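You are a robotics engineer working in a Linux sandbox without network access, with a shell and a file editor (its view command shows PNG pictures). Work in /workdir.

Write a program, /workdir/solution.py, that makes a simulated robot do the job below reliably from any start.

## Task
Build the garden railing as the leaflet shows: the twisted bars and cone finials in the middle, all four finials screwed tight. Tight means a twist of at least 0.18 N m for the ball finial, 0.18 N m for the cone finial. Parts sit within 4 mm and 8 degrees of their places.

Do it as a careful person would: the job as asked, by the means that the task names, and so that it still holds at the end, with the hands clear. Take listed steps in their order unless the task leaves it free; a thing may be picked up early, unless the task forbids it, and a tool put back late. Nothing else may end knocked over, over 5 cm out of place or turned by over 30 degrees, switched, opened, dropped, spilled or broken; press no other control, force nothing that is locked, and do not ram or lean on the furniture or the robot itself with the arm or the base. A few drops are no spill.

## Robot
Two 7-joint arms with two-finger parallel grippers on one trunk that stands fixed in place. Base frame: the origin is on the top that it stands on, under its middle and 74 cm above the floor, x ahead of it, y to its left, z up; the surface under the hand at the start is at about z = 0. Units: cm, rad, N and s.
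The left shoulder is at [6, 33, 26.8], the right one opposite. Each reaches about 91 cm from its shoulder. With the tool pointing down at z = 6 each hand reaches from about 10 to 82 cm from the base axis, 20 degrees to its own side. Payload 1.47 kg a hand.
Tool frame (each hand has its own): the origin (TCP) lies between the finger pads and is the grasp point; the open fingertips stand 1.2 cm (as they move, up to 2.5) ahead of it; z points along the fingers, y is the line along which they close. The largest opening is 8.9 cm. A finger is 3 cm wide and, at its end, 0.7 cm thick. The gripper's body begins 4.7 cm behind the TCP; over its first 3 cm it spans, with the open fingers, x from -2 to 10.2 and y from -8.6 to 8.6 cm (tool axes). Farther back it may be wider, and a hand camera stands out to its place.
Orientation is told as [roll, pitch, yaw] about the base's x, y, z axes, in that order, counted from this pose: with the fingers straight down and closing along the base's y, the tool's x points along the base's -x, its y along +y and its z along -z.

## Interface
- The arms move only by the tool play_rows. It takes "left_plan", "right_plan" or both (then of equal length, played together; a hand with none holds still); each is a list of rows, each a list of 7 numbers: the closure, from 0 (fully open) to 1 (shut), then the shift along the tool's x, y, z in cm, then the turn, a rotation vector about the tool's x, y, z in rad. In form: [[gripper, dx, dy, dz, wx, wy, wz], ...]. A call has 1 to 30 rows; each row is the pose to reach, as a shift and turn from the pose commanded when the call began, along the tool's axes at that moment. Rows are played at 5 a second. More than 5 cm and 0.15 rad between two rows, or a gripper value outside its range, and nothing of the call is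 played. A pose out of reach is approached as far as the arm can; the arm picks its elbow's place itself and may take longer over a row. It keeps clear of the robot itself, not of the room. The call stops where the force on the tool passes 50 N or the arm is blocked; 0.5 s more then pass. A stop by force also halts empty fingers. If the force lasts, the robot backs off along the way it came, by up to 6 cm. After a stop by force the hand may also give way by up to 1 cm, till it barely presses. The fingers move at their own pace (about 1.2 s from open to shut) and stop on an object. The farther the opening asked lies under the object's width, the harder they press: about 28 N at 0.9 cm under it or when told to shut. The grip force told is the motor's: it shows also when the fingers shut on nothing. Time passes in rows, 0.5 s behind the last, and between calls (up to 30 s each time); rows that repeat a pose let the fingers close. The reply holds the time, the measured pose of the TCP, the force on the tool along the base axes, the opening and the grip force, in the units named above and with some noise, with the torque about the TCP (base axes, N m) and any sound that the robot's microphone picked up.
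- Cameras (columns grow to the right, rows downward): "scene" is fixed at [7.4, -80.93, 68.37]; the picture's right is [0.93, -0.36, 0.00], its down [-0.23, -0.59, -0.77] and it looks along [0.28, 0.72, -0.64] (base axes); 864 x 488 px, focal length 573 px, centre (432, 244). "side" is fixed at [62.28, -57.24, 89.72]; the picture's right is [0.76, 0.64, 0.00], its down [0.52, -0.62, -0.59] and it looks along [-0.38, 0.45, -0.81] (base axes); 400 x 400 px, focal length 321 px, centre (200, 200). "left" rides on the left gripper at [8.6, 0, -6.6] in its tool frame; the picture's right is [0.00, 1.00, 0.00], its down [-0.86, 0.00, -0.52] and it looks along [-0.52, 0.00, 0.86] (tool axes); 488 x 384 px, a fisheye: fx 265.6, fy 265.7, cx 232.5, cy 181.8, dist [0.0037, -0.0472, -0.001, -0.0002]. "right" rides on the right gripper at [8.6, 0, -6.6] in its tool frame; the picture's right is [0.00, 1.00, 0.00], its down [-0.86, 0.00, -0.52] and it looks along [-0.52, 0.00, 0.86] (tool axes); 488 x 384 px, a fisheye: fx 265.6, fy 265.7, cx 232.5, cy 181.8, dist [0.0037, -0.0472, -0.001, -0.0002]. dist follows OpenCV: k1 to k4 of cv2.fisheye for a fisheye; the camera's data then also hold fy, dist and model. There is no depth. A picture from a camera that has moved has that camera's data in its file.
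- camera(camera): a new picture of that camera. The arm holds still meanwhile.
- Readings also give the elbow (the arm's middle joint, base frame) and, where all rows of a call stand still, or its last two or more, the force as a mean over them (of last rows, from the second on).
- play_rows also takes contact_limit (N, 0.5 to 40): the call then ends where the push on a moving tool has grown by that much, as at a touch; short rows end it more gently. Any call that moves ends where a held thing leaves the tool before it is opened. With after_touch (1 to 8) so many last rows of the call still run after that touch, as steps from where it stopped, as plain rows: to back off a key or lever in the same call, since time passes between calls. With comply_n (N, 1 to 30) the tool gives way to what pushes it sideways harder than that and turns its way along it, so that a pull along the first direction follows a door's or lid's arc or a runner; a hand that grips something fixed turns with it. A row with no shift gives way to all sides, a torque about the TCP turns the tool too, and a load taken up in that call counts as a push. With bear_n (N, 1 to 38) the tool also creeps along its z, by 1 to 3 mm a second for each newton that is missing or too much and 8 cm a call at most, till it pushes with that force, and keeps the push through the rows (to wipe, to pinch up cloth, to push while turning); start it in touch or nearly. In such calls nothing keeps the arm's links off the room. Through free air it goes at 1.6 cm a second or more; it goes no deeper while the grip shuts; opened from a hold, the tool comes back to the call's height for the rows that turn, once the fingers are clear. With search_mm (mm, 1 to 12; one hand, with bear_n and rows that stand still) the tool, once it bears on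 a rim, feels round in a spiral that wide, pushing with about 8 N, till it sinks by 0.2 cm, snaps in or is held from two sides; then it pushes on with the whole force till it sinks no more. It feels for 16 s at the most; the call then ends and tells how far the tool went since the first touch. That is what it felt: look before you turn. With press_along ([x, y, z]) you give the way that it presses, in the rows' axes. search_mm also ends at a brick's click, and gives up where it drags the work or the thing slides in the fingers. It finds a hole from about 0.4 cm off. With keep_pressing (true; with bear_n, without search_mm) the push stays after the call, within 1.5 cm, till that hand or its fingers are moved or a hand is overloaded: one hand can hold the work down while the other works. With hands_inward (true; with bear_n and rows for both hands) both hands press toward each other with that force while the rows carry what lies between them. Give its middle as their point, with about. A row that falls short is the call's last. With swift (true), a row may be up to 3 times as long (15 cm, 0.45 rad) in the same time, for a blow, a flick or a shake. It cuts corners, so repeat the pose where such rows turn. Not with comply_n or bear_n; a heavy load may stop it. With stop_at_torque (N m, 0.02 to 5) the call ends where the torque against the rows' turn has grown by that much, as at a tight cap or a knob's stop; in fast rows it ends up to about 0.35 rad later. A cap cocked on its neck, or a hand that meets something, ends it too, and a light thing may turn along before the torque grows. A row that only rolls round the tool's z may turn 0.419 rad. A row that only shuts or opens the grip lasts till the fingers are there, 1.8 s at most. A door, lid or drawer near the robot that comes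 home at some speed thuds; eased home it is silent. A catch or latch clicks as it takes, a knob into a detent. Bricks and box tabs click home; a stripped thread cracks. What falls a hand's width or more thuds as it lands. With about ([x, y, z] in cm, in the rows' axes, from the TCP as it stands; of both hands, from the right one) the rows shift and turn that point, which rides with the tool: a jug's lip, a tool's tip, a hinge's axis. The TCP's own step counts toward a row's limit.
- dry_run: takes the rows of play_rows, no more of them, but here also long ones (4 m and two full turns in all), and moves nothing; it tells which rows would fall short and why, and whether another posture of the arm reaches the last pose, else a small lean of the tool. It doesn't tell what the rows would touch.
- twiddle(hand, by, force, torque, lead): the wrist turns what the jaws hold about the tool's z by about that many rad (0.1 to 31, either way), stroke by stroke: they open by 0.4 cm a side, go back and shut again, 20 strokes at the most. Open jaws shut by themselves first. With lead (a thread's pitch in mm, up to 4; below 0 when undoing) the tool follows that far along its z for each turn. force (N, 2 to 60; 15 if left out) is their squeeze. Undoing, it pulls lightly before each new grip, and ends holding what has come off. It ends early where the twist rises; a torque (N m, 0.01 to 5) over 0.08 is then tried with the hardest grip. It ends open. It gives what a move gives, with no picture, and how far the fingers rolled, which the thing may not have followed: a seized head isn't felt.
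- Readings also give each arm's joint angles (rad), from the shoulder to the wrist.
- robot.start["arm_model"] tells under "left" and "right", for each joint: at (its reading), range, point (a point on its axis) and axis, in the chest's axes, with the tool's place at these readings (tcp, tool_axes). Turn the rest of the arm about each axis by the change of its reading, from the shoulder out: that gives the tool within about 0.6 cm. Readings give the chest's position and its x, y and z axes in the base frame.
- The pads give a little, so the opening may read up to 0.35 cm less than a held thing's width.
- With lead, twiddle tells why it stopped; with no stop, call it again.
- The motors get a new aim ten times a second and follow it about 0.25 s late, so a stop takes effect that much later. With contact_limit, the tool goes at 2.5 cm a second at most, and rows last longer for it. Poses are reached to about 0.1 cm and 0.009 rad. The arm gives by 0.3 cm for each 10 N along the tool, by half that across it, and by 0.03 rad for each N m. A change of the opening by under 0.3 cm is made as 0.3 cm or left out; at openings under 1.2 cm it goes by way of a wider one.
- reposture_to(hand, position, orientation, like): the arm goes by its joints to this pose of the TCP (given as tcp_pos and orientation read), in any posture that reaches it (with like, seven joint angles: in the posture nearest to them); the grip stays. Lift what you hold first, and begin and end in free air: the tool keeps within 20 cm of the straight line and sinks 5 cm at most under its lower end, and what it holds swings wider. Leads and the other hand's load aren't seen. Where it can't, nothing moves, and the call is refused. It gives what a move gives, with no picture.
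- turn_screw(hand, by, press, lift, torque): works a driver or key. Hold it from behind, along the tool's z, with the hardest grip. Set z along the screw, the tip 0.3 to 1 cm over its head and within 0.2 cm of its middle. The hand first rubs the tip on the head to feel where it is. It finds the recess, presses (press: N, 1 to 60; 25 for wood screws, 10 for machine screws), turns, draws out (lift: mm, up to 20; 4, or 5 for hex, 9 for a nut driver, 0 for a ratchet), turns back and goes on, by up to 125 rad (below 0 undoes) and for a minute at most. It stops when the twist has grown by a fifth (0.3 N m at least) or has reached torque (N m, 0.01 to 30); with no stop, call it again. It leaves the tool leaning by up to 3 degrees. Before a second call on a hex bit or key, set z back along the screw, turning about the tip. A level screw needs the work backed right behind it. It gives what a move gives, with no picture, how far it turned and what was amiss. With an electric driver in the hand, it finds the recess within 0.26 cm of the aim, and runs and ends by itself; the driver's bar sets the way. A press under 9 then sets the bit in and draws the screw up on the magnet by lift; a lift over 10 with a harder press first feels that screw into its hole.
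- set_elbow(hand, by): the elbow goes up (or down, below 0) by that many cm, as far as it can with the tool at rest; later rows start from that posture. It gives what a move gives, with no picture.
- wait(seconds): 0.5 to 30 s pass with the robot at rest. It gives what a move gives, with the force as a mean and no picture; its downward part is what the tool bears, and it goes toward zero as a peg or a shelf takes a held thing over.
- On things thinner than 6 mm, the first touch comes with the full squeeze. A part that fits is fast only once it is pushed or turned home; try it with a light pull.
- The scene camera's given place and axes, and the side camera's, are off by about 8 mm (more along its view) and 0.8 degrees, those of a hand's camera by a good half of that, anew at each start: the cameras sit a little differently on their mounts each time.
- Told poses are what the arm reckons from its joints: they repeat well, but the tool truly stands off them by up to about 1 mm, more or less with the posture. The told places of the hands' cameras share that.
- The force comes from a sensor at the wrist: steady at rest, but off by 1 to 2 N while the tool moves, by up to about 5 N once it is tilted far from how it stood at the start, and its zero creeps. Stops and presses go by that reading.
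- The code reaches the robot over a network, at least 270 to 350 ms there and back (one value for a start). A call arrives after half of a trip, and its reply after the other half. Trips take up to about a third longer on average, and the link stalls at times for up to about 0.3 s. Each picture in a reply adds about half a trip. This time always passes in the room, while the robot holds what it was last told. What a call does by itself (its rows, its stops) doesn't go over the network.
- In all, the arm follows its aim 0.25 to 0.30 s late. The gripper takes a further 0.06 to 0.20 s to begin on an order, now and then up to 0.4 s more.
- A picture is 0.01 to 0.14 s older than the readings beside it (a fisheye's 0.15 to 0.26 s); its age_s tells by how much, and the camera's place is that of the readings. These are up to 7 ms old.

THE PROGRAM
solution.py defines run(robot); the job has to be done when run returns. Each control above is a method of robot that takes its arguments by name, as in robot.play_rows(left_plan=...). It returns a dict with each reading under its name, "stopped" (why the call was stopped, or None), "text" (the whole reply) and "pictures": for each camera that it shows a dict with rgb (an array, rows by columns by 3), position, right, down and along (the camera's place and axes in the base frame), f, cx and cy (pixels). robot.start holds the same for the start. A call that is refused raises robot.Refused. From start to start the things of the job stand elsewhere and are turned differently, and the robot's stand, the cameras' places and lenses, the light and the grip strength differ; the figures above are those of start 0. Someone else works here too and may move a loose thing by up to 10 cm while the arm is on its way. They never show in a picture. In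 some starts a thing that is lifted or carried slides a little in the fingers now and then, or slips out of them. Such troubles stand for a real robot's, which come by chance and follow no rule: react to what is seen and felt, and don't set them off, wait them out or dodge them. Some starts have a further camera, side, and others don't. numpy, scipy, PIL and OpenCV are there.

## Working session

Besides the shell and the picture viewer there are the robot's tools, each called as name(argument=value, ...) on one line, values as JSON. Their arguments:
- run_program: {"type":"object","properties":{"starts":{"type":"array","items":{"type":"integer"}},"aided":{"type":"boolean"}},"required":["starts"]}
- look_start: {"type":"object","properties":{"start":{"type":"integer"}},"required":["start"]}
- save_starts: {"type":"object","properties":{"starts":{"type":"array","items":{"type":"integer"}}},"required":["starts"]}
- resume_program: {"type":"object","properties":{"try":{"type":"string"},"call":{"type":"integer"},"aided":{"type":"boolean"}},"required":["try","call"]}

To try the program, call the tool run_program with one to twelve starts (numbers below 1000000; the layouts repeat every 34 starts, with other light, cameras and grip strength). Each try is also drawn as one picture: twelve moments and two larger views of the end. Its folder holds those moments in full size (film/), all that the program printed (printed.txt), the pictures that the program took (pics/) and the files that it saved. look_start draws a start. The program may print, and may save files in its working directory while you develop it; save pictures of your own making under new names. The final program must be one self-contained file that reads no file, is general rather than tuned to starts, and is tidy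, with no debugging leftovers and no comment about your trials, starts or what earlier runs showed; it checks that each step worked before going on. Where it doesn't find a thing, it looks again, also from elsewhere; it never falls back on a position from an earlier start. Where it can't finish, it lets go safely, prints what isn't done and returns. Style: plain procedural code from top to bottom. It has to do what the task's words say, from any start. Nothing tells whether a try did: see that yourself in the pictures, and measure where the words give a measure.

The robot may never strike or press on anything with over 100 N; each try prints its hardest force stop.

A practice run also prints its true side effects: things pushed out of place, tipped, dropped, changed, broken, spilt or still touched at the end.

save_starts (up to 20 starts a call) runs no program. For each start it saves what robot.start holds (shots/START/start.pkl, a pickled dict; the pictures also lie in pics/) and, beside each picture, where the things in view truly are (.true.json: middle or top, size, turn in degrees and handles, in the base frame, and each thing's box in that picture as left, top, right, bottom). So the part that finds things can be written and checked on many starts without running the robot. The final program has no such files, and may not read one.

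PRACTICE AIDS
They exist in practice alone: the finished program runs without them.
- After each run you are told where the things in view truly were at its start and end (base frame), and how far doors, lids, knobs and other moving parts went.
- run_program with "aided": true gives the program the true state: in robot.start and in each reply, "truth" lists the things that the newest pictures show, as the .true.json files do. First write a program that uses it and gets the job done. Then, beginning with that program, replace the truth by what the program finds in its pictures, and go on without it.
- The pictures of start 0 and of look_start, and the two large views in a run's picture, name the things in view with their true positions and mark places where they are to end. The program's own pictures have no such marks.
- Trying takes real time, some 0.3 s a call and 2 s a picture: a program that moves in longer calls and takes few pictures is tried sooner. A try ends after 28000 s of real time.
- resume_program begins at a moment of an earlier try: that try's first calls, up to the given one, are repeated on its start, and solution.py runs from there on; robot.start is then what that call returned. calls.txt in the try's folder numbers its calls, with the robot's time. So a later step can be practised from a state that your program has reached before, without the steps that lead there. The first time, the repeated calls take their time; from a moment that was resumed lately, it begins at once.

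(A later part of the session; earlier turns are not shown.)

```bash
cd /workdir && cat dev/p3_vision.py && sed -n 1,260p dev/p4_find.py
```

```text
# ---------------------------------------------------------------- pictures and outline fits

def make_view(picture, hand=None):
    left, _, right = np.linalg.svd(np.array([picture["right"], picture["down"], picture["along"]], float).T)
    view = {key: np.asarray(picture[key]).tolist() for key in ("f", "fy", "cx", "cy", "dist") if key in picture}
    view.update(hand=hand, told=pose(picture["position"], left @ right))
    view["eye"] = view["told"]
    view["image"] = cv2.GaussianBlur(np.float32(picture["rgb"]), (0, 0), 0.6)
    view["free"] = np.ones(view["image"].shape[:2], np.uint8)
    if hand:
        view.update(tool=tool_now(hand), gap=gap_now(hand), joints={each: joints_now(each) for each in HANDS})
        remount(view)
    return view


def remount(view):
    """Applies the hand's camera correction and masks the gripper and the dark corners of the lens."""
    view["eye"] = nudged(view["told"], S["mount"][view["hand"]])
    rows, columns = np.indices(view["free"].shape)
    lit = np.hypot(columns - view["cx"], rows - view["cy"]) < 0.96 * view["f"]
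    gripper = [(shape([*finger_solids(view["gap"]), PALM]), view["tool"])]
    view["free"] = np.uint8(lit & ~covered(view, gripper, 5 if S["mount"][view["hand"]].any() else 31))


def look(hand):
    return make_view(S["robot"].camera(camera=hand)["pictures"][hand], hand)


def project(view, points):
    local = (points - view["eye"][:3, 3]) @ view["eye"][:3, :3]
    if "dist" in view:
        radius = np.maximum(np.hypot(local[..., 0], local[..., 1]), 1e-9)
        angle = np.arctan2(radius, local[..., 2])
        square, k = np.minimum(angle, 1.2) ** 2, view["dist"]
        scale = angle * (1 + square * (k[0] + square * (k[1] + square * (k[2] + square * k[3])))) / radius
    else:
        scale = 1 / np.maximum(local[..., 2], 1e-3)
    return np.stack([view["f"] * local[..., 0] * scale + view["cx"],
                     view.get("fy", view["f"]) * local[..., 1] * scale + view["cy"]], -1)


def rays(view, pixels):
    plane = (np.asarray(pixels, float) - (view["cx"], view["cy"])) / (view["f"], view.get("fy", view["f"]))
    radius = np.maximum(np.linalg.norm(plane, axis=-1), 1e-9)
    angle = np.arctan(radius)
    if "dist" in view:
        k = view["dist"]
        for _ in range(8):
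            square = np.minimum(angle, 1.2) ** 2
            angle = radius / (1 + square * (k[0] + square * (k[1] + square * (k[2] + square * k[3]))))
    local = np.concatenate([plane * (np.sin(angle) / radius)[..., None], np.cos(angle)[..., None]], -1)
    return local @ view["eye"][:3, :3].T


def sample(image, pixels):
    pixels = np.float32(np.clip(pixels, -1e4, 1e4))
    return cv2.remap(image, pixels[..., 0], pixels[..., 1], cv2.INTER_LINEAR, borderMode=cv2.BORDER_CONSTANT)


def hull(view, points, index):
    """The corners of a convex solid that make its outline, in order."""
    out = points[index] - view["eye"][:3, 3]
    ahead = out.mean(0) / norm(out.mean(0))
    if (out @ ahead).min() < 0.2 or ahead @ view["eye"][:3, 2] < 0.05:
        return None
    right = np.cross(view["eye"][:3, 1], ahead)
    flat = np.stack([out @ right, out @ np.cross(ahead, right)], 1) / (out @ ahead)[:, None]
    return index[cv2.convexHull(np.float32(flat * 1000), returnPoints=False).ravel()]


def silhouette(view, points, model, zoom=1, hulls=None):
    mask = np.zeros(np.array(view["free"].shape) * zoom, np.uint8)
    shares = np.linspace(0, 1, 7)[None, :-1, None]
    for corners in hulls or [hull(view, points, index) for index in model["solids"]]:
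        if corners is not None:
            line = points[corners][:, None] * (1 - shares) + points[np.roll(corners, -1)][:, None] * shares
            polygon = np.clip((project(view, line.reshape(-1, 3)) + 0.5) * zoom - 0.5, -1e4, 1e4)
            cv2.fillPoly(mask, [np.int32(np.round(polygon * 16))], 1, cv2.LINE_8, 4)
    return mask


def covered(view, parts, margin=5):
    """The picture's pixels on or next to the given (shape, pose) pairs."""
    mask = np.zeros_like(view["free"])
    for model, frame in parts:
        mask |= silhouette(view, apply(frame, model["points"]), model)
    return cv2.dilate(mask, np.ones((margin, margin), np.uint8)) > 0


def without(view, parts):
    return dict(view, free=np.uint8((view["free"] > 0) & ~covered(view, parts)))


def stations(view, points, loop, step):
    """Evenly spaced places round a loop of corners: (corner, next corner, share, pixel, outward normal)."""
    after = np.roll(loop, -1)
    lengths = np.clip(np.linalg.norm(project(view, points[loop]) - project(view, points[after]), axis=1), 1e-6, 600)
    ends = np.r_[0, np.cumsum(lengths)]
    marks = np.arange(step / 2, ends[-1], step)
    k = np.searchsorted(ends, marks) - 1
    first, second, share = loop[k], after[k], ((marks - ends[k]) / lengths[k])[:, None]
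    places = points[first] + (points[second] - points[first]) * share
    pixels = project(view, places)
    tangent = project(view, places + (points[second] - points[first]) * 1e-3) - pixels
    return first, second, share, pixels, tangent[:, ::-1] * (1, -1) / np.maximum(np.hypot(*tangent.T), 1e-12)[:, None]


def within(polygon, pixels, margin):
    return np.array([cv2.pointPolygonTest(polygon, tuple(map(float, pixel)), True) > margin for pixel in pixels], bool)


def outline(view, points, model, step=2.5):
    """Stations on the visible outline and hole rims, each with the colour that rises outward across its edge."""
    hulls = [hull(view, points, index) for index in model["solids"]]
    pieces = [stations(view, points, corners, step) for corners in hulls if corners is not None]
    if not sum(len(piece[0]) for piece in pieces):
        return None
    marks = [np.concatenate(column) for column in zip(*pieces)]
    outside = marks[3][:, None] + marks[4][:, None] * np.array([[1.2], [3.0]])
    seen = sample(silhouette(view, points, model, 2, hulls), outside * 2 + 0.5).max(1) == 0
    pieces = [(*marks, model["colours"][marks[0]] * seen[:, None])]
    for rim, lower in model["holes"]:
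        mouth = np.float32(project(view, points[rim]))
        if cv2.contourArea(mouth, True) > -8:
            continue
        marks, sign = stations(view, points, rim[::-1], step * 0.6), 1
        if lower is not None:
            sign = np.where(within(np.float32(project(view, points[lower])), marks[3], 0), -1, 1)[:, None]
            below = stations(view, points, lower[::-1], step * 0.6)
            pieces.append((*below, -model["colours"][below[0]] * within(mouth, below[3], 1)[:, None]))
        pieces.append((*marks, model["colours"][marks[0]] * sign))
    marks = [np.concatenate(column) for column in zip(*pieces)]
    seen = marks[5].any(1) & (sample(view["free"], marks[3][:, None] + marks[4][:, None] * np.array([[-2.0], [3.0]])).min(1) > 0)
    return [column[seen] for column in marks] if seen.any() else None


def edge_offsets(view, pixels, normal, colours, reach):
    """How far along each normal the picture's edge lies, and how clear it is (0 to 1)."""
    offsets = np.arange(-reach - 2, reach + 2.01, 0.5)
    profile = sample(view["image"], pixels[:, None] + normal[:, None] * offsets[:, None])
    warmth = (profile[..., 0] - profile[..., 2]) / (profile[..., 0] + profile[..., 2] + 12)
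    warmer = np.clip((warmth[:, 6:] - warmth[:, :-6]) / 0.08, 0, 1)
    rise, offsets = profile[:, 4:-2] - profile[:, 2:-4], offsets[3:-3]
    slope = np.einsum("nkc,nc->nk", rise, colours[:, :3]) + np.linalg.norm(rise, axis=2) * (colours[:, 3:4] + colours[:, 4:] * warmer)
    peaks = (slope[:, 1:-1] >= slope[:, 2:]) & (slope[:, 1:-1] >= slope[:, :-2])
    score = slope[:, 1:-1] * np.exp(-0.5 * (offsets[1:-1] / reach) ** 2) * peaks
    k, rows = score.argmax(1) + 1, np.arange(len(score))
    before, peak, after = slope[rows, k - 1], slope[rows, k], slope[rows, k + 1]
    fine = np.clip(0.5 * (before - after) / np.minimum(before - 2 * peak + after, -1e-6), -1, 1)
    return offsets[k] + 0.5 * fine, np.clip(peak / 10, 0, 1) * (score.max(1) > 2.5)


def fit(arrange, spread, reaches=(8, 5, 3, 2, 2), swell=1e-5):
    """Finds the numbers x for which arrange(x), a list of (view, shape, pose), matches the pictures' edges.

    spread says how far each number may be from zero, and swell by how many pixels the outline may show wider or narrower.
    Returns x and the share of the outline that lies on edges.
    """
    spread = np.r_[spread, swell]
    x, quality = np.zeros(len(spread)), 0.0
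    for reach in reaches:
        found = []
        for k, (view, model, frame) in enumerate(arrange(x[:-1])):
            marks = outline(view, apply(frame, model["points"]), model)
            if marks:
                first, second, share, pixels, normal, colours = marks
                offset, weight = edge_offsets(view, pixels, normal, colours, reach)
                own = model["points"][first] * (1 - share) + model["points"][second] * share
                found.append((k, own, normal, (pixels * normal).sum(1) + offset, first <= model["solids"][-1][-1], weight))
        if sum(len(entry[1]) for entry in found) < 8:
            return x[:-1], 0.0

        def misses(numbers):
            scene = arrange(numbers[:-1])
            return np.concatenate([(project(scene[k][0], apply(scene[k][2], own)) * normal).sum(1) + numbers[-1] * outer - edge
                                   for k, own, normal, edge, outer, _ in found])

        clear, miss = np.concatenate([entry[5] for entry in found]), misses(x)
        jacobian = np.stack([(misses(x + unit * 1e-4) - miss) / 1e-4 for unit in np.eye(len(x))], 1)
        step = np.zeros(len(x))
        for width in (reach, reach / 2, reach / 3, reach / 4, reach / 4):
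            weight = clear / (1 + ((miss + jacobian @ step) / width) ** 2) ** 2
            step = -np.linalg.solve(jacobian.T @ (jacobian * weight[:, None]) + np.diag(spread ** -2),
                                    jacobian.T @ (weight * miss) + x / spread ** 2)
        x += step
        quality = float(np.mean((abs(miss + jacobian @ step) < 0.9) & (clear > 0)))
    return x[:-1], quality


def fit_pose(views, model, guess, spread, reaches=(8, 5, 3, 2, 2), about=None):
    """Fits a thing that stands still; spread is along and round the axes of the pose about (its own, if left out)."""
    about = guess if about is None else about
    own = inverse(about) @ guess
    x, quality = fit(lambda x: [(view, model, nudged(about, x) @ own) for view in views],
                     np.maximum(spread, 1e-5), reaches, model["swell"])
    return nudged(about, x) @ own, quality


def facing(point, distance, yaw, pitch=0.0, roll=0.0, right=0.0, down=-0.1):
    """The tool pose from which the camera sees the point at this distance and at this place in its picture."""
    tool = tool_pose((0, 0, 0), yaw, pitch, roll)
    eye = tool @ LENS
    direction = eye[:3, :3] @ (np.tan(right), np.tan(down), 1)
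    return shifted(tool, point - direction / norm(direction) * distance - eye[:3, 3])


# ---------------------------------------------------------------- the things on the table

def foot():
    return S["foot"]["pose"]


def of_kind(*kinds):
    return [thing for thing in S["things"] if thing["kind"] in kinds]


def built():
    return [thing for thing in S["things"] if "seat" in thing]


def loose(*kinds):
    return [thing for thing in of_kind(*kinds) if "seat" not in thing]


def besides(*things):
    """All things that have a place, but for these."""
    return [thing for thing in S["things"] if thing["pose"] is not None and not any(thing is left_out for left_out in things)]


def forget(*things):
    S["things"] = besides(*things)


def missing(kind):
    return COUNTS[kind] - len(of_kind(kind))


def lying(frame):
    return lean(frame) > 0.9


def middle_of(kind, frame):
    return apply(frame, (0, 0, MIDDLES[kind]))


def drawn(things):
    return [(SHAPES[thing["kind"]], thing["pose"]) for thing in things if thing["kind"] not in ("block", "rest")]


def railing_shape():
    return joined([(SHAPES["foot"], np.eye(4))] + [(SHAPES[thing["kind"]], thing["seat"]) for thing in built()])


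def move_foot(frame):
    S["foot"]["pose"] = frame
    for thing in built():
        thing["pose"] = frame @ thing["seat"]


# ---------------------------------------------------------------- finding things in the pictures

CELL, CORNER = 0.5, np.array([-15.0, -90.0])
CELLS = CORNER + CELL * np.stack(np.indices((230, 330)), -1)
TINTS = ("iron", "copper", "brass", "wood", "paper", "light")
TINT_OF = {"knuckle": "copper", **dict.fromkeys(FINIALS, "brass"), **dict.fromkeys(BARS + RAILS, "iron")}
LEVELS = np.arange(0.6, 16)  # heights at which long parts are looked for
REST_TOP = 1.2
PERCHES = (2.3, 3.9, 5.5, 17.0, 20.8)  # heights of a round part that rests on another thing
TEMPLATES = {  # (tint, height, patch, weight) in the thing's own frame
    "foot": [("iron", 2.6, rectangle(15.5, 1.2), 0.5),
             *[("iron", 1.3, rectangle(1.1, 1.4, x, y), 0.125) for x in (-14, 14) for y in (-3.9, 3.9)],
             *[("iron", 1.3, rectangle(10.5, 0.7, 0, y), -0.4) for y in (-4, 4)],
             *[("iron", 1.3, rectangle(0.6, 4, x), -0.1) for x in (-17.8, 17.8)]],
    "block": [*[("light", 4, rectangle(10, 0.7, 0, y), 0.7) for y in (-2.7, 2.7)],
              *[("light", 4, rectangle(0.5, 3.2, x), 0.3) for x in (-9.6, 9.6)],
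              *[("light", 4, rectangle(10, 0.5, 0, y), -0.7) for y in (-4.7, 4.7)],
              *[("light", 4, rectangle(0.5, 3.2, x), -0.3) for x in (-11.5, 11.5)],
              ("wood", 4, rectangle(12, 5), 0.5), *[("iron", 9, rectangle(0.5, 0.5, x), 0.15) for x in BLOCK_X]],
    "leaflet": [("paper", 1.3, rectangle(20, 0.4, 0, -8.1), 0.4), ("wood", 0, rectangle(20, 0.6, 0, -10.9), 0.3),
                *[("paper", z, rectangle(0.5, 1.2, x, 0.7 * z - 9.5), 0.1) for z in (4, 9, 20) for x in (-20.2, 20.2)],
                *[("paper", z, rectangle(0.5, 1.2, x, 0.7 * z - 9.5), -0.1) for z in (4, 9, 20) for x in (-22.2, 22.2)]],
}
POSTURES = {"knuckle": (0, 1.22, 1.57), "ball": (0, 1.52), "cone": (0, 1.5, 1.76)}  # how far a round part leans at rest


def tints(view):
    """How much (0 to 255) each pixel looks like each material, judged against the wood of the table."""
    if "tints" not in view:
        logs = np.log(view["image"] + 6)
        tone = np.stack([logs[..., 1], logs[..., 0] - logs[..., 1], logs[..., 1] - logs[..., 2]], -1)
        seen = tone[::4, ::4][view["free"][::4, ::4] > 0]
        warmth = seen[:, 1] / 2 + seen[:, 2]
        wood = np.percentile(warmth, 80)
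        for _ in range(3):
            near = abs(warmth - wood) < 0.12
            wood = np.median(warmth[near])
        light, red, yellow = np.moveaxis(tone - np.median(seen[near], 0), -1, 0)
        grey, dark = np.clip(-(red / 2 + yellow + 0.08) / 0.17, 0, 1), np.clip(-(light + 0.45) / 0.4, 0, 1)
        copper, brass = np.clip((red - yellow / 4 - 0.07) / 0.12, 0, 1), np.clip((yellow - 1.3 * red - 0.12) / 0.15, 0, 1)
        paper, coloured = grey * np.clip((light + 0.15) / 0.3, 0, 1), np.maximum(copper, brass)
        iron = np.maximum(grey * np.clip((0.35 - light) / 0.3, 0, 1), dark) * (1 - coloured)
        shares = (iron, copper, brass, (1 - grey) * (1 - coloured), paper, np.clip(light / 1.2 + 0.5, 0, 1))
        view["tints"] = {tint: np.uint8(255 * share) for tint, share in zip(TINTS, shares)}
    return view["tints"]


def unblocked(view):
    """The view without the robot's own body and, once it is known, the leaflet."""
    balls = [(0, 0, 4, 5), (-3, 0, 10, 6), *[(-6, 0, z, 5) for z in range(16, 70, 7)]]
    for hand in HANDS:
        points, axes, tools = chain(hand, view["joints"][hand][None])
        centres, radii = link_spheres(points, axes)
        balls += [(*shoulder(hand)[:2], z, 5.8) for z in range(3, 34, 4)] + list(np.column_stack([centres[0], radii]))
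        if hand != view["hand"]:
            balls += [(*apply(tools[0], (2, 0, z)), 8.5) for z in (-2, -10, -20)]
    balls = np.array(balls)
    out = balls[:, :3] - view["eye"][:3, 3]
    limits = np.sqrt(np.maximum((out ** 2).sum(1) - balls[:, 3] ** 2, 0))
    sight = rays(view, np.stack(np.indices(view["free"].shape)[::-1], -1)[2::4, 2::4])
    hidden = cv2.resize(np.uint8((sight @ out.T > limits).any(-1)), view["free"].shape[::-1], interpolation=cv2.INTER_NEAREST)
    tints(view)
    return without(dict(view, free=view["free"] & (1 - hidden)), drawn(of_kind("leaflet")))


def over_table(view):
    """The view without what lies beyond the table's edges."""
    sight = rays(view, np.stack(np.indices(view["free"].shape)[::-1], -1)[2::4, 2::4])
    spots = view["eye"][:3, 3] + sight * view["eye"][2, 3] / np.maximum(-sight[..., 2:], 0.01)
    inside = cv2.resize(np.uint8(on_table(spots, 1)), view["free"].shape[::-1], interpolation=cv2.INTER_NEAREST)
    return dict(view, free=view["free"] & inside)


def charter(views):
    """Returns chart(tint, height): the tint on a level plane, as the mean of the views, in cells."""
    charts = {}

    def chart(tint, height):
        if (tint, height) not in charts:
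            points = np.float32(np.dstack([CELLS, np.full(CELLS.shape[:2], height)]))
            layer = "wood" if tint == "seen" else tint
            seen = total = 0
            for view in views:
                eye = np.float32(view["eye"])
                pixels, out = project(dict(view, eye=eye), points), points - eye[:3, 3]
                weight = sample(view["free"], pixels) * (1600 / np.einsum("...k,...k", out, out))
                seen, total = seen + weight, total + weight * sample(tints(view)[layer], pixels)
            total = 1.2 * (total / 255 - seen / 2) if tint == "light" else total / 255
            charts["seen", height], charts[layer, height] = seen, total / (seen + 0.1)
        return charts[tint, height]

    return chart


def patch_mask(polygon, frame, size, corner):
    corners = (apply(frame, level(polygon, 0))[:, 1::-1] - corner[::-1]) / CELL
    fine = cv2.fillPoly(np.zeros(np.array(size) * 3, np.float32), [np.int32(np.round((corners * 3 + 1) * 16))], 1, cv2.LINE_8, 4)
    return cv2.resize(fine, size[::-1], interpolation=cv2.INTER_AREA)


def match(chart, template, turns=np.pi, count=60):
    """The level pose on the table at which a template fits the charts best, and its score."""
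    reach = int(max(np.hypot(*np.array(patch).T).max() for _, _, patch, _ in template) / CELL) + 2
    best = (None, -np.inf)
    for yaw in np.arange(count) * turns / count:
        kernels = {}
        for tint, height, patch, weight in template:
            mask = patch_mask(patch, flat_pose(0, 0, 0, yaw), (2 * reach + 1,) * 2, np.full(2, -reach * CELL))
            kernels[tint, height] = kernels.get((tint, height), 0) + mask * weight / mask.sum()
        score = sum(cv2.filter2D(chart(*key), -1, kernel, borderType=cv2.BORDER_CONSTANT) for key, kernel in kernels.items())
        cell = np.unravel_index(np.argmax(np.where(on_table(CELLS), score, -9)), score.shape)
        if score[cell] > best[1]:
            best = (flat_pose(*CELLS[cell], 0, yaw), float(score[cell]))
    return best


def on_table(points, margin=0):
    far, right, left = S["edges"]
    return (abs(points[..., 0] - (far - 10) / 2) < (far + 10) / 2 - margin) & (points[..., 1] > right + margin) & (points[..., 1] < left - margin)


def table_edges(chart):
    """Where the table ends ahead of the robot, to its right and to its left."""
    seen = np.minimum(chart("seen", 0), 0.3)
    wood, edges = chart("wood", 0) * seen, []
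    for axis, band, start, step in ((0, slice(90, 270), 120, 1), (1, slice(40, 160), 110, -1), (1, slice(40, 160), 250, 1)):
        share = np.moveaxis(wood, axis, 0)[:, band].sum(1) / (np.moveaxis(seen, axis, 0)[:, band].sum(1) + 1e-6)
        bare = np.flatnonzero(share[start::step] < 0.4)
        edges.append(CORNER[axis] + CELL * (start + step * (bare[0] if len(bare) else len(share[start::step]))))
    return edges


def nearest_views(views, point, count):
    """The views that show the point best."""
    def badness(view):
        around = point + np.array([(0, 0, 0), (2, 0, 0), (-2, 0, 0), (0, 2, 0), (0, -2, 0)])
        hidden = 1 - sample(view["free"], project(view, around)[None]).mean()
        return norm(view["eye"][:3, 3] - point) * (1 + 4 * hidden)
    return sorted(views, key=badness)[:count]


def views_for(kind, point, views, known):
    """The views that show a part at the point best, without the known things that may hide it or be taken for it."""
    clear = []
    for view in nearest_views(views, point, 6):
        sight = np.linspace(point, view["eye"][:3, 3], 50)[3:]
        masked = [thing for thing in known if kind not in PROFILES or TINT_OF.get(thing["kind"]) == TINT_OF[kind]
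                  or box_distance(boxes_of(thing), sight).min() < 1.2]
        clear.append(without(view, drawn(masked)))
    return nearest_views(clear, point, 4)


def overlap(views, kind, frame):
    """How well a part's silhouettes agree with the pixels of its colour there (intersection over union)."""
    both = either = 1e-6
    for view in views:
        mask = silhouette(view, apply(frame, SHAPES[kind]["points"]), SHAPES[kind])
        x, y, width, height = cv2.boundingRect(mask)
        rim = int(0.8 * view["f"] / norm(view["eye"][:3, 3] - middle_of(kind, frame))) + 1
        window = np.s_[max(y - rim, 0):y + height + rim, max(x - rim, 0):x + width + rim]
        mask, tint = mask[window], tints(view)[TINT_OF[kind]][window] / 255
        free = view["free"][window] * cv2.dilate(mask, np.ones((2 * rim + 1,) * 2, np.uint8))
        both, either = both + (np.minimum(mask, tint) * free).sum(), either + (np.maximum(mask, tint) * free).sum()
    return both / either


def shown(views, kind, frame):
    """The share of a part's silhouettes that is not masked."""
    masks = [silhouette(view, apply(frame, SHAPES[kind]["points"]), SHAPES[kind]) for view in views]
    return sum((mask & view["free"]).sum() for mask, view in zip(masks, views)) / (sum(mask.sum() for mask in masks) + 1)


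def lowest(kind, frame):
    return apply(frame, SHAPES[kind]["points"])[:, 2].min()


def grounded(kind, frame):
    return raised(frame, -lowest(kind, frame))


def roll_of(frame):
    return np.arctan2(frame[2, 1], frame[2, 2])


def on_face(frame):
    """Whether a rail in this pose lies level on one of its faces, or all but."""
    return abs(frame[2, 0]) < 0.025 and abs(wrap(roll_of(frame), np.pi / 2)) < 0.3


def refit(kind, frame, views, reaches=(8, 5, 3, 2, 2), anyhow=False):
    """Fits a resting thing anew, as it rests or else anyhow. Returns its pose and the quality."""
    model, about = SHAPES[kind], flat_pose(*middle_of(kind, frame), heading(frame[:3, 0]))
    if kind in RAILS and on_face(frame) and not anyhow:
        roll = roll_of(frame) - wrap(roll_of(frame), np.pi / 2)
        frame = about @ pose(axes=turn((roll, 0, 0))) @ pose((0, 0, -MIDDLES[kind]))
        spread = (0.7, 0.7, 0.2, 0, 0, 0.1)
    elif kind in RAILS:
        spread = (0.7, 0.7, 0.7, 0.3, 0.05, 0.1) if anyhow else (0.7, 0.7, 0.2, 0.1, 0.02, 0.1)
    elif kind in BARS and lean(frame) < 0.3:
        spread = (0.7, 0.7, 0.7, 0.03, 0.03, 0.3) if anyhow else (0.7, 0.7, 0, 0.005, 0.005, 0.01)
        about = pose(apply(frame, (0, 0, 2)))
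        model = dict(model, points=np.maximum(model["points"], (-1, -1, BLOCK_TOP - BLOCK_FLOOR)))
    else:
        about = flat_pose(*middle_of(kind, frame), heading(frame[:3, 2]))
        spread = (0.7, 0.7, 0.5 * anyhow, 0, 0.15 * anyhow, 0.2 * (kind not in PROFILES or lean(frame) > 0.1))
```

```bash
cd /workdir && sed -n 260,753p dev/p4_find.py
```

```text
        spread = (0.7, 0.7, 0.5 * anyhow, 0, 0.15 * anyhow, 0.2 * (kind not in PROFILES or lean(frame) > 0.1))
    return fit_pose(views, model, frame, spread, reaches, about)


def bores_shown(views, frame):
    """How dark a knuckle's bore shows in each view that should see it."""
    darkness = []
    for view, (height, side) in product(views, ((KNUCKLE_HIGH, 1), (0, -1))):
        points = apply(frame, level([(0, 0), *circle(0.68, 8)], height))
        sight = view["eye"][:3, 3] - points[0]
        if side * frame[:3, 2] @ sight > 0.3 * norm(sight):
            red = sample(view["image"], project(view, points)[None])[0, :, 0] + 5
            darkness.append(np.clip(1 - red[0] / np.median(red[1:]), -0.2, 0.5))
    return darkness


def likeness(views, kind, frame):
    return overlap(views, kind, frame) + (0.4 * sum(bores_shown(views, frame)) / len(views) if kind == "knuckle" else 0)


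def judged(kind, frame, views, reaches=(5, 3, 2, 2), anyhow=False):
    """Fits a part anew. Returns (score, kind, pose); a part that does not rest flat on the table scores a little less."""
    frame, quality = refit(kind, frame, views, reaches, anyhow)
    if kind in RAILS and anyhow and on_face(frame):
        return judged(kind, frame, views, reaches[-3:])
    if kind in BARS and anyhow and abs(frame[2, 2]) < 0.04 and middle_of(kind, frame)[2] < 1.35:
        frame = flat_pose(*frame[:2, 3], 0, heading(frame[:3, 2])) @ pose(axes=turn((0, np.pi / 2, 0)))
        return judged(kind, grounded(kind, frame), views, reaches)
    share, sunk = 0.7 if kind in PROFILES else 0.4, max(-lowest(kind, frame), 0)
    doubt = anyhow * (0.09 if kind == "straight" else 0.03) + 0.15 * max(sunk - 0.15, 0) + max(0.45 - shown(views, kind, frame), 0)
    return share * likeness(views, kind, frame) + (1 - share) * quality - doubt, kind, raised(frame, sunk)


def best_of(entries, kind=None):
    return max((entry for entry in entries if kind in (None, entry[1])), key=lambda entry: entry[0])


def perched(points):
    """Whether a round part with its middle at these points could rest on or against another thing."""
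    return box_distance(fixtures(loose(*PROFILES)), points) < 1.9


def identify_round(kinds, spot, views):
    """How each of the round parts might lie or stand at the spot. Returns (score, kind, pose) entries."""
    found, anyhow = [], bool(perched(spot[None])[0])
    for kind in kinds:
        for tilt in POSTURES[kind] + (0.6, 2.3)[:anyhow * (1 + (kind in FINIALS))]:
            frames = [flat_pose(*spot, yaw) @ pose(axes=turn((0, tilt, 0))) @ pose((0, 0, -MIDDLES[kind]))
                      for yaw in spins(16 if tilt else 1)]
            frames = [raised(grounded(kind, frame), max(spot[2] - 1.45, 0)) for frame in frames]
            frames.sort(key=lambda frame: -likeness(views, kind, frame))
            for frame in frames[:1] + [frame for frame in frames if frame[:2, 2] @ frames[0][:2, 2] < -0.15][:1]:
                if spot[2] < 2 and tilt in POSTURES[kind]:
                    found.append(judged(kind, frame, views))
                if anyhow:
                    found.append(judged(kind, frame, views, anyhow=True))
    debug("identify", spot, [(kind[0] + str(round(lean(frame), 1)), round(float(score), 2)) for score, kind, frame in sorted(found, key=lambda e: -e[0])[:4]])
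    return found


def long_fits(kinds, middle, along, views):
    """Fits of the bars or rails in all ways in which they might lie or stand along a line."""
    along = along * np.copysign(1, along[2])
    flat, reaches = flat_pose(*middle, heading(along)), (6, 4, 3, 2)
    sloped = flat @ pose(axes=turn((0, -np.arcsin(along[2]), 0)))
    if kinds[0] in RAILS:
        poses = [(kind, pose(axes=turn((roll, 0, 0))) @ pose((0, 0, -0.4)), abs(roll) != 0.7)
                 for kind in kinds for roll in (0, 0.7, -0.7, 1.57, -1.57, 3.14)[:4 if kind == "straight" else 6]]
    else:
        poses = [(kinds[-1], pose(axes=turn((0, end * np.pi / 2, 0))) @ flat_pose(0, 0, -reach, spin), True)
                 for end in (1, -1)[:1 + (along[2] < 0.8)] for reach in (6, 8) for spin in (0, 0.8)[:1 + (along[2] > 0.8)]]
    found = [judged(kind, sloped @ own, views, reaches, True) for kind, own, _ in poses]
    if along[2] < 0.15 and middle[2] < 3.5:
        found += [judged(kind, raised(grounded(kind, flat @ own), height), views, reaches)
                  for kind, own, stable in poses if stable for height in (0, REST_TOP)[:1 + (own[2, 2] > 0.9)]]
    return found


def line_of(kind, frame):
    """The middle and the direction of a rail, or of a bar's dark body."""
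    return (middle_of(kind, frame), frame[:3, 0]) if kind in RAILS else (apply(frame, UP * BAR_BODY / 2), frame[:3, 2])


def identify_long(kinds, line, views, found=()):
    """How each of the bars or rails might lie or stand near the line. Returns entries as above, with those given."""
    found, rails = list(found), kinds[0] in RAILS
    for _ in range(1 if found else 2):
        found += long_fits(kinds, *line, views)
        for kind in kinds:
            frame = best_of(found, kind if rails else None)[2]
            along = line_of(kind, frame)[1]
            settled = on_face(frame) if rails else abs(along[2]) < 0.02
            shift = max(np.arange(-5, 5.1, 0.5), key=lambda shift: overlap(views, kind, shifted(frame, along * shift)))
            found += [judged(kind, shifted(frame, along * by), views, anyhow=not settled) for by in {0, shift}]
        line = line_of(*best_of(found)[1:])
    debug("identify", *line, [(kind[:2] + str(round(lean(frame), 1)), round(float(score), 2)) for score, kind, frame in sorted(found, key=lambda e: -e[0])[:6]])
    return found


def blobs(chart, tint):
    """Places in space where the charts show a round part of this tint, the clearest first."""
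    found = []
    for height in (1.3, *PERCHES):
        allowed = on_table(CELLS, 1) & (height < 2 or perched(np.dstack([CELLS, np.full(CELLS.shape[:2], height)])))
        values = cv2.GaussianBlur(chart(tint, height) * np.minimum(chart("seen", height) + 0.3, 1), (0, 0), 1.2) * allowed
        while values.max() > 0.2 and len(found) < 60:
            spot, strength = CELLS[np.unravel_index(values.argmax(), values.shape)], values.max()
            for _ in range(3):
                weight = np.maximum(values - 0.4 * strength, 0) * (np.linalg.norm(CELLS - spot, axis=2) < 2.6)
                spot = (CELLS * weight[..., None]).sum((0, 1)) / weight.sum()
            found.append((strength - 0.04 * (height > 2), np.r_[spot, height]))
            values[np.linalg.norm(CELLS - spot, axis=2) < 3.0] = 0
    return [spot for _, spot in sorted(found, key=lambda entry: -entry[0])]


def iron_volume(views):
    """How much each cell of the space over the table looks like iron; cells that are not seen get a middling value."""
    chart = charter(views)
    seen = np.stack([chart("seen", height) for height in LEVELS], -1)
    return (np.stack([chart("iron", height) for height in LEVELS], -1) * seen + 0.2) / (seen + 0.7)


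def probe(volume, points):
    """The mean of a volume over each row of points."""
    return map_coordinates(volume, ((points - (*CORNER, LEVELS[0])) / (CELL, CELL, 1)).T, order=1, mode="nearest").mean(0)


def unlikeliness(points):
    """How far rows of points along long parts are from resting: sunk into other things, off the table, or touching nothing."""
    room, low = box_distance(fixtures(of_kind("rest")), points), points[..., 2].min(-1)
    return 0.5 * ((room < 0) | ~on_table(points, 2)).mean(-1) + 0.05 * np.maximum(np.minimum(room.min(-1) - 1.2, low - 1.8), 0)


def clearest_line(views, length, flank):
    """The (middle, direction) of the line in space that shows iron best, with none beside it; None if there is none."""
    volume = iron_volume(views) - 0.6 * S["clutter"]
    seeds = (*CORNER, LEVELS[0]) + (CELL, CELL, 1) * np.argwhere((volume > 0.45) & (volume - cv2.blur(volume, (11, 11)) > 0.2))
    seeds = seeds[box_distance(fixtures(of_kind("rest")), seeds) > 0]
    if len(seeds) < 5:
        return None
    ends = seeds[S["dice"].integers(len(seeds), size=(400000, 2))]
    ends = ends[abs(np.linalg.norm(ends[:, 0] - ends[:, 1], axis=1) - 0.6 * length) < 0.4 * length][:8000]
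    best = None
    for blur in (2, 2, 1, 1, 0.5, 0.5, 0.3, 0.2) if len(ends) else ():
        middles, ways = ends.mean(1), ends[:, 1] - ends[:, 0]
        ways /= np.linalg.norm(ways, axis=1)[:, None]
        points = middles[:, None] + ways[:, None] * np.linspace(-length / 2, length / 2, 16)[:, None]
        across = np.cross(ways, (0.01, 0, 1))
        across *= flank / np.linalg.norm(across, axis=1)[:, None]
        on, *beside = [probe(volume, points + side * across[:, None]) for side in (0, 1, -1)]
        scores = on - np.maximum(*beside) - np.maximum(0.4 - points[..., 2].min(1), 0) - 0.15 * abs(ways[:, 2]) - unlikeliness(points)
        order = np.argsort(-scores)[:40]
        best = (middles[order[0]], ways[order[0]]) if scores[order[0]] > 0.18 else None
        ends = np.repeat(points[order][:, [0, -1]], 50, 0)
        ends[1:] += S["dice"].normal(size=ends[1:].shape) * blur * S["dice"].random((len(ends) - 1, 1, 1))
    debug("line", round(scores.max(), 2) if len(ends) else None, best)
    return best


def identify_again(kinds, thing, views, known):
    """How each of these like parts might lie or stand where one of them was found before."""
    kind, frame = thing["kind"], thing["pose"]
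    views = views_for(kind, middle_of(kind, frame), views, known)
    if kind in PROFILES:
        return identify_round(kinds, np.r_[middle_of(kind, frame)[:2], lowest(kind, frame) + 1.3], views)
    found = [judged(each, frame, views, (8, 5, 3, 2, 2), anyhow) for each in kinds for anyhow in (False, True)]
    return identify_long(kinds, line_of(*best_of(found)[1:]), views, found)


def candidates(kinds, views, earlier):
    """Yields fits for one place after another: where parts were found earlier, then where the charts suggest one."""
    tint, finds = TINT_OF[kinds[0]], []
    for k, thing in enumerate(earlier):
        fits = identify_again(kinds, thing, views, besides() + sure(finds) + earlier[k + 1:])
        finds.append(as_find(fits))
        yield finds[-1]
    like = [thing for thing in besides() + sure(finds) if TINT_OF.get(thing["kind"], "iron") == tint]
    views_left = [without(view, drawn(like)) for view in views]
    for spot in blobs(charter(views_left), tint) if tint != "iron" else ():
        if all(norm(spot - middle_of(find["kind"], find["pose"])) > 2.5 for find in finds):
            finds.append(as_find(identify_round(kinds, spot, views_for(kinds[0], spot, views, besides() + sure(finds)))))
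            yield finds[-1]
    while tint == "iron" and (line := clearest_line(views_left, *((26, 2.8) if kinds[0] in RAILS else (13, 2)))):
        finds.append(as_find(identify_long(kinds, line, views_for(kinds[0], line[0], views, besides() + sure(finds)))))
        views_left = [without(view, drawn(finds[-1:])) for view in views_left]
        yield finds[-1]


def doubted(kind, frame):
    """How often a part at this place has not shown as expected from close by."""
    return sum(norm(middle_of(kind, frame) - spot) < 1.0 for spot in S["doubts"])


def as_find(fits):
    score, kind, frame = best_of(fits)
    if kind not in PROFILES:
        middle, along = line_of(kind, frame)
        points = middle + along * np.linspace(*((-13, 13) if kind in RAILS else (-6.5, 12)), 16)[:, None]
        score -= unlikeliness(points) + 0.25 * probe(S["clutter"], points[:12])
    return {"score": score - 0.08 * doubted(kind, frame), "kind": kind, "pose": frame, "fits": fits}


def sure(finds, least=0.5):
    return [find for find in finds if find["score"] > least]


def find_parts(kinds, views, earlier):
    """Adds what the views show of the missing parts of these like kinds, and returns these things."""
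    slots, finds = [kind for kind in kinds for _ in range(missing(kind))], []
    earlier = [thing for thing in earlier if thing["kind"] in kinds]
    for find in candidates([kind for kind in kinds if missing(kind)], views, earlier) if slots else ():
        finds.append(find)
        if len(sure(finds, 0.7)) == len(slots) or len(finds) == len(slots) + 4:
            break
    finds = sorted(sure(finds), key=lambda find: -find["score"])[:len(slots)]
    allotments = [[best_of(find["fits"], kind) for find, kind in zip(finds, order)] for order in permutations(slots, len(finds))]
    things = []
    for score, kind, frame in max(allotments, key=lambda entries: sum(entry[0] for entry in entries)):
        debug("found", kind, round(score, 2), middle_of(kind, frame), round(lean(frame), 2))
        if kind in ("knuckle", "straight") and frame[2, 2] < 0:
            frame = frame @ pose((0, 0, 2 * MIDDLES[kind]), DOWNWARD)
        things.append({"kind": kind, "pose": frame})
    S["things"] += things
    return things


def find_block(views):
    """Finds the block where it was, or else anywhere."""
    block = S["block"]
    views = [without(view, drawn([S["foot"], *built()])) for view in views]
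    frame, quality = refit("block", block["pose"], nearest_views(views, block["pose"][:3, 3], 5))
    if quality < 0.55 or not of_kind("block"):
        frame, score = match(charter(views), TEMPLATES["block"])
        frame, quality = refit("block", facing_as(frame, block["pose"]), nearest_views(views, frame[:3, 3], 5))
        quality *= score > 0.6
    debug("block", round(quality, 2))
    if quality > 0.35:
        block["pose"] = frame
        S["things"] = [*besides(block), block]


def facing_as(frame, before):
    """The pose of a long thing whose ends are alike, with its x pointing the way it did before."""
    return frame @ flat_pose(0, 0, 0, np.pi * (frame[:3, 0] @ before[:3, 0] < 0))


def fit_in_block(kind, x, views):
    near = nearest_views(views, S["block"]["pose"][:3, 3], 4)
    return refit(kind, S["block"]["pose"] @ pose((x, 0, BLOCK_FLOOR)), near, (8, 6, 4, 3, 2, 2))


def find_standing_bars(views):
    views = [without(view, drawn(built())) for view in views]
    for x, kind in zip(BLOCK_X, S["block"]["bars"]) if of_kind("block") else ():
        frame, quality = fit_in_block(kind, x, views)
        shows = quality > 0.45 + 0.08 * doubted(kind, frame) and overlap(nearest_views(views, frame[:3, 3], 4), kind, frame) > 0.13
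        debug("bar", kind, x, round(quality, 2), round(overlap(nearest_views(views, frame[:3, 3], 4), kind, frame), 2))
        if shows and missing(kind) and all(apart(frame, bar["pose"])[0] > 2 for bar in loose(*BARS)):
            S["things"].append({"kind": kind, "pose": frame, "stowed": True})


def calibrate(views, fingers=False):
    """Fits the foot, how differently the two arms reckon its place, and the mounts of both hand cameras to the views.

    Once the mounts are roughly known, the hands' own fingers in the pictures settle them for things close by.
    """
    clear, start = [without(view, drawn(besides(S["foot"]))) for view in views], foot()
    whole = [dict(view, free=np.ones_like(view["free"])) for view in views if fingers and view["gap"] > OPEN - 0.1]

    def arrange(x):
        mounts = {hand: S["mount"][hand] + change for hand, change in zip(HANDS, x[6:].reshape(2, 6))}
        frames = {hand: shifted(nudged(start, (x[0], x[1], 0, 0, 0, x[2])), side * x[3:6]) for hand, side in zip(HANDS, (1, -1))}
        scene = [(view, SHAPES["foot"], frames[view["hand"]]) for view in clear]
        scene += [(view, SHAPES["open fingers"], view["tool"]) for view in whole]
        return [(dict(view, eye=nudged(view["told"], mounts[view["hand"]])), model, frame) for view, model, frame in scene]

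    x, quality = fit(arrange, [1, 1, 0.1] + [0.02] * 3 + ([0.4] * 3 + [0.01] * 3) * 2, (10, 7, 5, 3, 2, 2))
    debug("calibrate", len(views), x, round(quality, 2))
    if quality < 0.6:
        raise Astray("the foot rail is not in the same place in all pictures")
    move_foot(nudged(start, (x[0], x[1], 0, 0, 0, x[2])))
    for hand, change in zip(HANDS, x[6:].reshape(2, 6)):
        S["mount"][hand] = S["mount"][hand] + change
    for view in views:
        remount(view)


def fit_railing(views, start, reaches=(8, 5, 3, 2, 2)):
    """Fits the foot with all that is built on it, and keeps the result if it is good. Returns whether it is."""
    views = [without(view, drawn(besides(S["foot"], *built()))) for view in views]
    frame, quality = fit_pose(views, railing_shape(), start, (0.5, 0.5, 0, 0, 0, 0.03), reaches)
    debug("railing", (inverse(foot()) @ frame)[:2, 3], round(quality, 2))
    if quality > 0.4:
        move_foot(frame)
    return quality > 0.4


def find_railing(views):
    """Finds the railing near its last place, or else anywhere in the views. Returns whether it is found."""
    if not fit_railing(views, foot()):
        frame, _ = match(charter([unblocked(view) for view in views]), TEMPLATES["foot"])
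        return fit_railing(views, facing_as(frame, foot()))
    return True


# ---------------------------------------------------------------- looking round

OVERVIEW = [(26, 6, 0.0), (50, 18, 0.6), (34, 22, 1.57), (46, 10, 3.14)]  # x, y and yaw of the left hand
UNSEEN = (pose((70, 0, 0)), (49, 200, 27), 0)  # where things may stand as long as none is known


def fence(far, right, left):
    """Walls ahead of the robot and at its sides."""
    return [(pose((far + 50, 0, 50)), (50, 300, 100), 0), (pose((0, max(left, 47) + 50, 50)), (300, 50, 100), 0),
            (pose((0, min(right, -47) - 50, 50)), (300, 50, 100), 0)]


def view_from(hand, tools):
    """A list with the picture from the best of these (tool pose, cost) pairs, or an empty one."""
    employ(hand)
    ranked = choose(hand, [{"path": [tool], "cost": cost} for tool, cost in tools], gap_now(hand), stances=STANCES[:3])
    return [look(hand)] if go(ranked, least=0.8, tries=4) else []


def view_at(point, distances, yaws, pitches):
    """A list with one picture of the point, by either hand; earlier distances, yaws and pitches are preferred."""
    tools = [(facing(point, distance, yaw, pitch), 0.5 * (a + c) + 0.25 * b)
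             for a, distance in enumerate(distances) for b, yaw in enumerate(yaws) for c, pitch in enumerate(pitches)]
    for hand in (S["busy"], other(S["busy"])):
        ranked = choose(hand, [{"path": [tool], "cost": cost} for tool, cost in tools], OPEN, alone=True, stances=STANCES[:1])
        views = any(option["room"] > 1 for option in ranked) and view_from(hand, tools)
        if views:
            return views
    return []


def overview():
    """Pictures of the whole table, taken from above all that may stand on it."""
    views, room = [], S["room"]
    S["room"] = [UNSEEN, *room]
    label("over")
    for hand in (S["busy"], other(S["busy"])):
        side = 1 if hand == "left" else -1
        for x, y, yaw in OVERVIEW:
            views += view_from(hand, [(tool_pose((x, side * y, 42), side * (yaw + more), 0.1), abs(more)) for more in (0, 0.3, -0.3)])
    S["room"] = room
    if len(views) < 3:
        raise Stuck("the hands cannot get to where the table is seen")
    return views


def foot_views():
    """Close pictures of the foot from many sides, by both hands."""
    views, middle = [], foot()[:3, 3] + 2 * UP
    label("cal")
    for hand in (S["busy"], other(S["busy"])):
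        side, bearing = (1 if hand == "left" else -1), heading(middle - shoulder(hand))
        for yaw, pitch, roll, right in ((0.9, 0.5, 0, 0.35), (0.9, -0.1, 0, -0.3), (2.3, 0.3, 0.35, 0), (3.7, 0.55, 0, -0.3),
                                        (3.7, 0, 0, 0.3), (5.2, 0.3, -0.35, 0)):
            views += view_from(hand, [(facing(middle, distance, bearing + side * (yaw + more), pitch, roll, right), abs(more) + distance / 10)
                                      for more in (0, 0.3, -0.3) for distance in (26, 30, 35, 41)])
    return views


def find_block_and_bars(views):
    views = [unblocked(view) for view in views]
    find_block(views)
    find_standing_bars(views)


def find_missing(views, earlier=()):
    """Finds the missing parts that the views show, first where they were found earlier, and returns them."""
    views = [over_table(unblocked(view)) for view in views]
    return [thing for kinds in (RAILS, BARS, ("knuckle",), FINIALS) for thing in find_parts(kinds, views, earlier)]


def study(thing, views):
    """Close pictures of a thing from two opposite sides, as far as the views do not hold them."""
    kind, middle, more = thing["kind"], middle_of(thing["kind"], thing["pose"]), []
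    across = heading(thing["pose"][:3, 0 if kind in RAILS else 2] + 0.01 * (middle - shoulder(S["busy"]))) + np.pi / 2
    boxes = fixtures([thing])

    def open_to(eye):
        return box_distance(boxes, np.linspace(middle, eye, 40)[4:]).min() > 0.6

    eyes = [view["eye"][:3, 3] for view in views if norm(view["eye"][:3, 3] - middle) < 36
            and sample(view["free"], project(view, middle[None, None]))]
    label("study " + kind)
    for side in (across, across + np.pi):
        if not any(open_to(eye) and (middle - eye)[:2] @ (np.cos(side), np.sin(side)) > 5 for eye in eyes):
            yaws = sorted(side + np.array([0, 0.5, -0.5, 1, -1]), key=lambda yaw: not open_to((facing(middle, 24, yaw) @ LENS)[:3, 3]))
            more += view_at(middle, (23, 28, 34), yaws, (0, 0.3))
    return more


def take_stock(views, finds=()):
    """Makes sure of these finds from close by, and does so with the missing parts. Returns the views, with the new ones."""
    finds = finds or find_missing(views)
    for _ in range(3):
        count, places = len(views), [middle_of(thing["kind"], thing["pose"]) for thing in finds]
        for thing in finds:
            views = views + study(thing, views)
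        if len(views) == count:
            break
        forget(*finds)
        finds = [thing for thing in find_missing(views, finds)
                 if all(norm(middle_of(thing["kind"], thing["pose"]) - place) > 3 for place in places)]
    return views


def tell_bars_apart(views):
    """Looks at the block from both sides to learn which two of its holes hold the twisted bars."""
    label("block")
    frame = S["block"]["pose"]
    for side in (1, -1):
        yaws = heading(side * frame[:3, 1]) + np.array([0, 0.4, -0.4, 0.8, -0.8])
        views = views + view_at(frame[:3, 3] + 9 * UP, (27, 32, 38), yaws, (-0.2, 0.1))
    twist = [fit_in_block("twisted", x, views)[1] - fit_in_block("plain", x, views)[1] for x in BLOCK_X]
    debug("twist", np.array(twist))
    S["block"]["bars"] = ["twisted" if amount >= sorted(twist)[2] else "plain" for amount in twist]
    return views


def complete_stock(views, needed, finds=()):
    """Takes stock; as long as a needed kind is short, looks more closely at one part of the table after another."""
    views = take_stock(views, finds)
    far, right, left = S["edges"]
    spots = [np.array([x, y, 0]) for x in np.arange(6, far, 22) for y in np.linspace(right + 10, left - 10, 5)]
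    while spots and any(map(missing, needed)):
        seen = charter([unblocked(view) for view in views])("seen", 1.3)
        spots.sort(key=lambda spot: np.median(seen[np.linalg.norm(CELLS - spot[:2], axis=2) < 12]))
        label("more")
        debug("short of", [kind for kind in COUNTS if missing(kind)])
        for spot in spots[:5]:
            views = views + view_at(spot, (38, 46, 54), spins(8), (0.3, -0.1))
        del spots[:5]
        views = take_stock(views)
    debug("stock", " ".join(f"{thing['kind'][:3]}{thing['pose'][:3, 3].round(1)}{'L' * lying(thing['pose'])}" for thing in besides(*built())))


def first_survey():
    """Finds the room, the foot and the loose things, and how the hand cameras sit on their mounts."""
    links = np.vstack([link_spheres(*chain(hand, joints_now(hand)[None])[:2])[0][0] for hand in HANDS])
    S.update(things=[], edges=(100, -90, 75), block={"kind": "block", "pose": np.eye(4), "bars": BARS * 2},
             clutter=np.zeros((*CELLS.shape[:2], len(LEVELS)), np.float32))
    S["room"] = [UNSEEN, *fence(max(68, links[:, 0].max() + 16), links[:, 1].min() - 14, links[:, 1].max() + 14)]
    for hand in ("right", "left", "right"):
        park(hand)
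    S["room"] = fence(68, 0, 0)
    views = high = overview()
    frame, score = match(charter([unblocked(view) for view in views]), TEMPLATES["leaflet"], 2 * np.pi, 120)
    if score > 0.6:
        S["things"].append({"kind": "leaflet", "pose": frame})
    chart = charter([unblocked(view) for view in views])
    S["edges"] = table_edges(chart)
    S["foot"] = {"kind": "foot", "pose": match(chart, TEMPLATES["foot"])[0]}
    S["things"].append(S["foot"])
    calibrate(views)
    for leaflet in of_kind("leaflet"):
        leaflet["pose"] = refit("leaflet", leaflet["pose"], views)[0]
    find_block_and_bars(views)
    if not of_kind("block"):
        raise Astray("the bars are not found")
    finds = find_missing(views)
    S["room"] = fence(*S["edges"])
    views = views + foot_views()
    calibrate(views)
    calibrate(views, fingers=True)
    find_block([unblocked(view) for view in views])
    views = tell_bars_apart(views)
    forget(*loose(*BARS))
    find_standing_bars(views)
    complete_stock(views, COUNTS, [thing for thing in finds if thing["kind"] not in BARS])
    S["things"] += [{"kind": "rest", "pose": flat_pose(*rail["pose"][:2, 3], 0, heading(rail["pose"][:3, 0]))}
                    for rail in of_kind("straight") if rail["pose"][2, 3] > REST_TOP / 2]
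    S["clutter"] = np.maximum(iron_volume([without(over_table(unblocked(view)), drawn(besides())) for view in high]) - 0.3, 0)


def in_place(thing, views):
    """Whether the views leave no doubt that a part is where it was."""
    kind, frame = thing["kind"], thing["pose"]
    share = overlap(views_for(kind, middle_of(kind, frame), [unblocked(view) for view in views], besides(thing)), kind, frame)
    debug("in place", kind, round(share, 2))
    return share > 0.35


def survey(kind):
    """Looks the table over again after something has moved."""
    views = overview()
    if not find_railing(views):
        raise Astray("the railing is not found")
    forget(*[thing for thing in loose(*COUNTS) if not in_place(thing, views)])
    find_block_and_bars(views)
    complete_stock(views, [kind])
```

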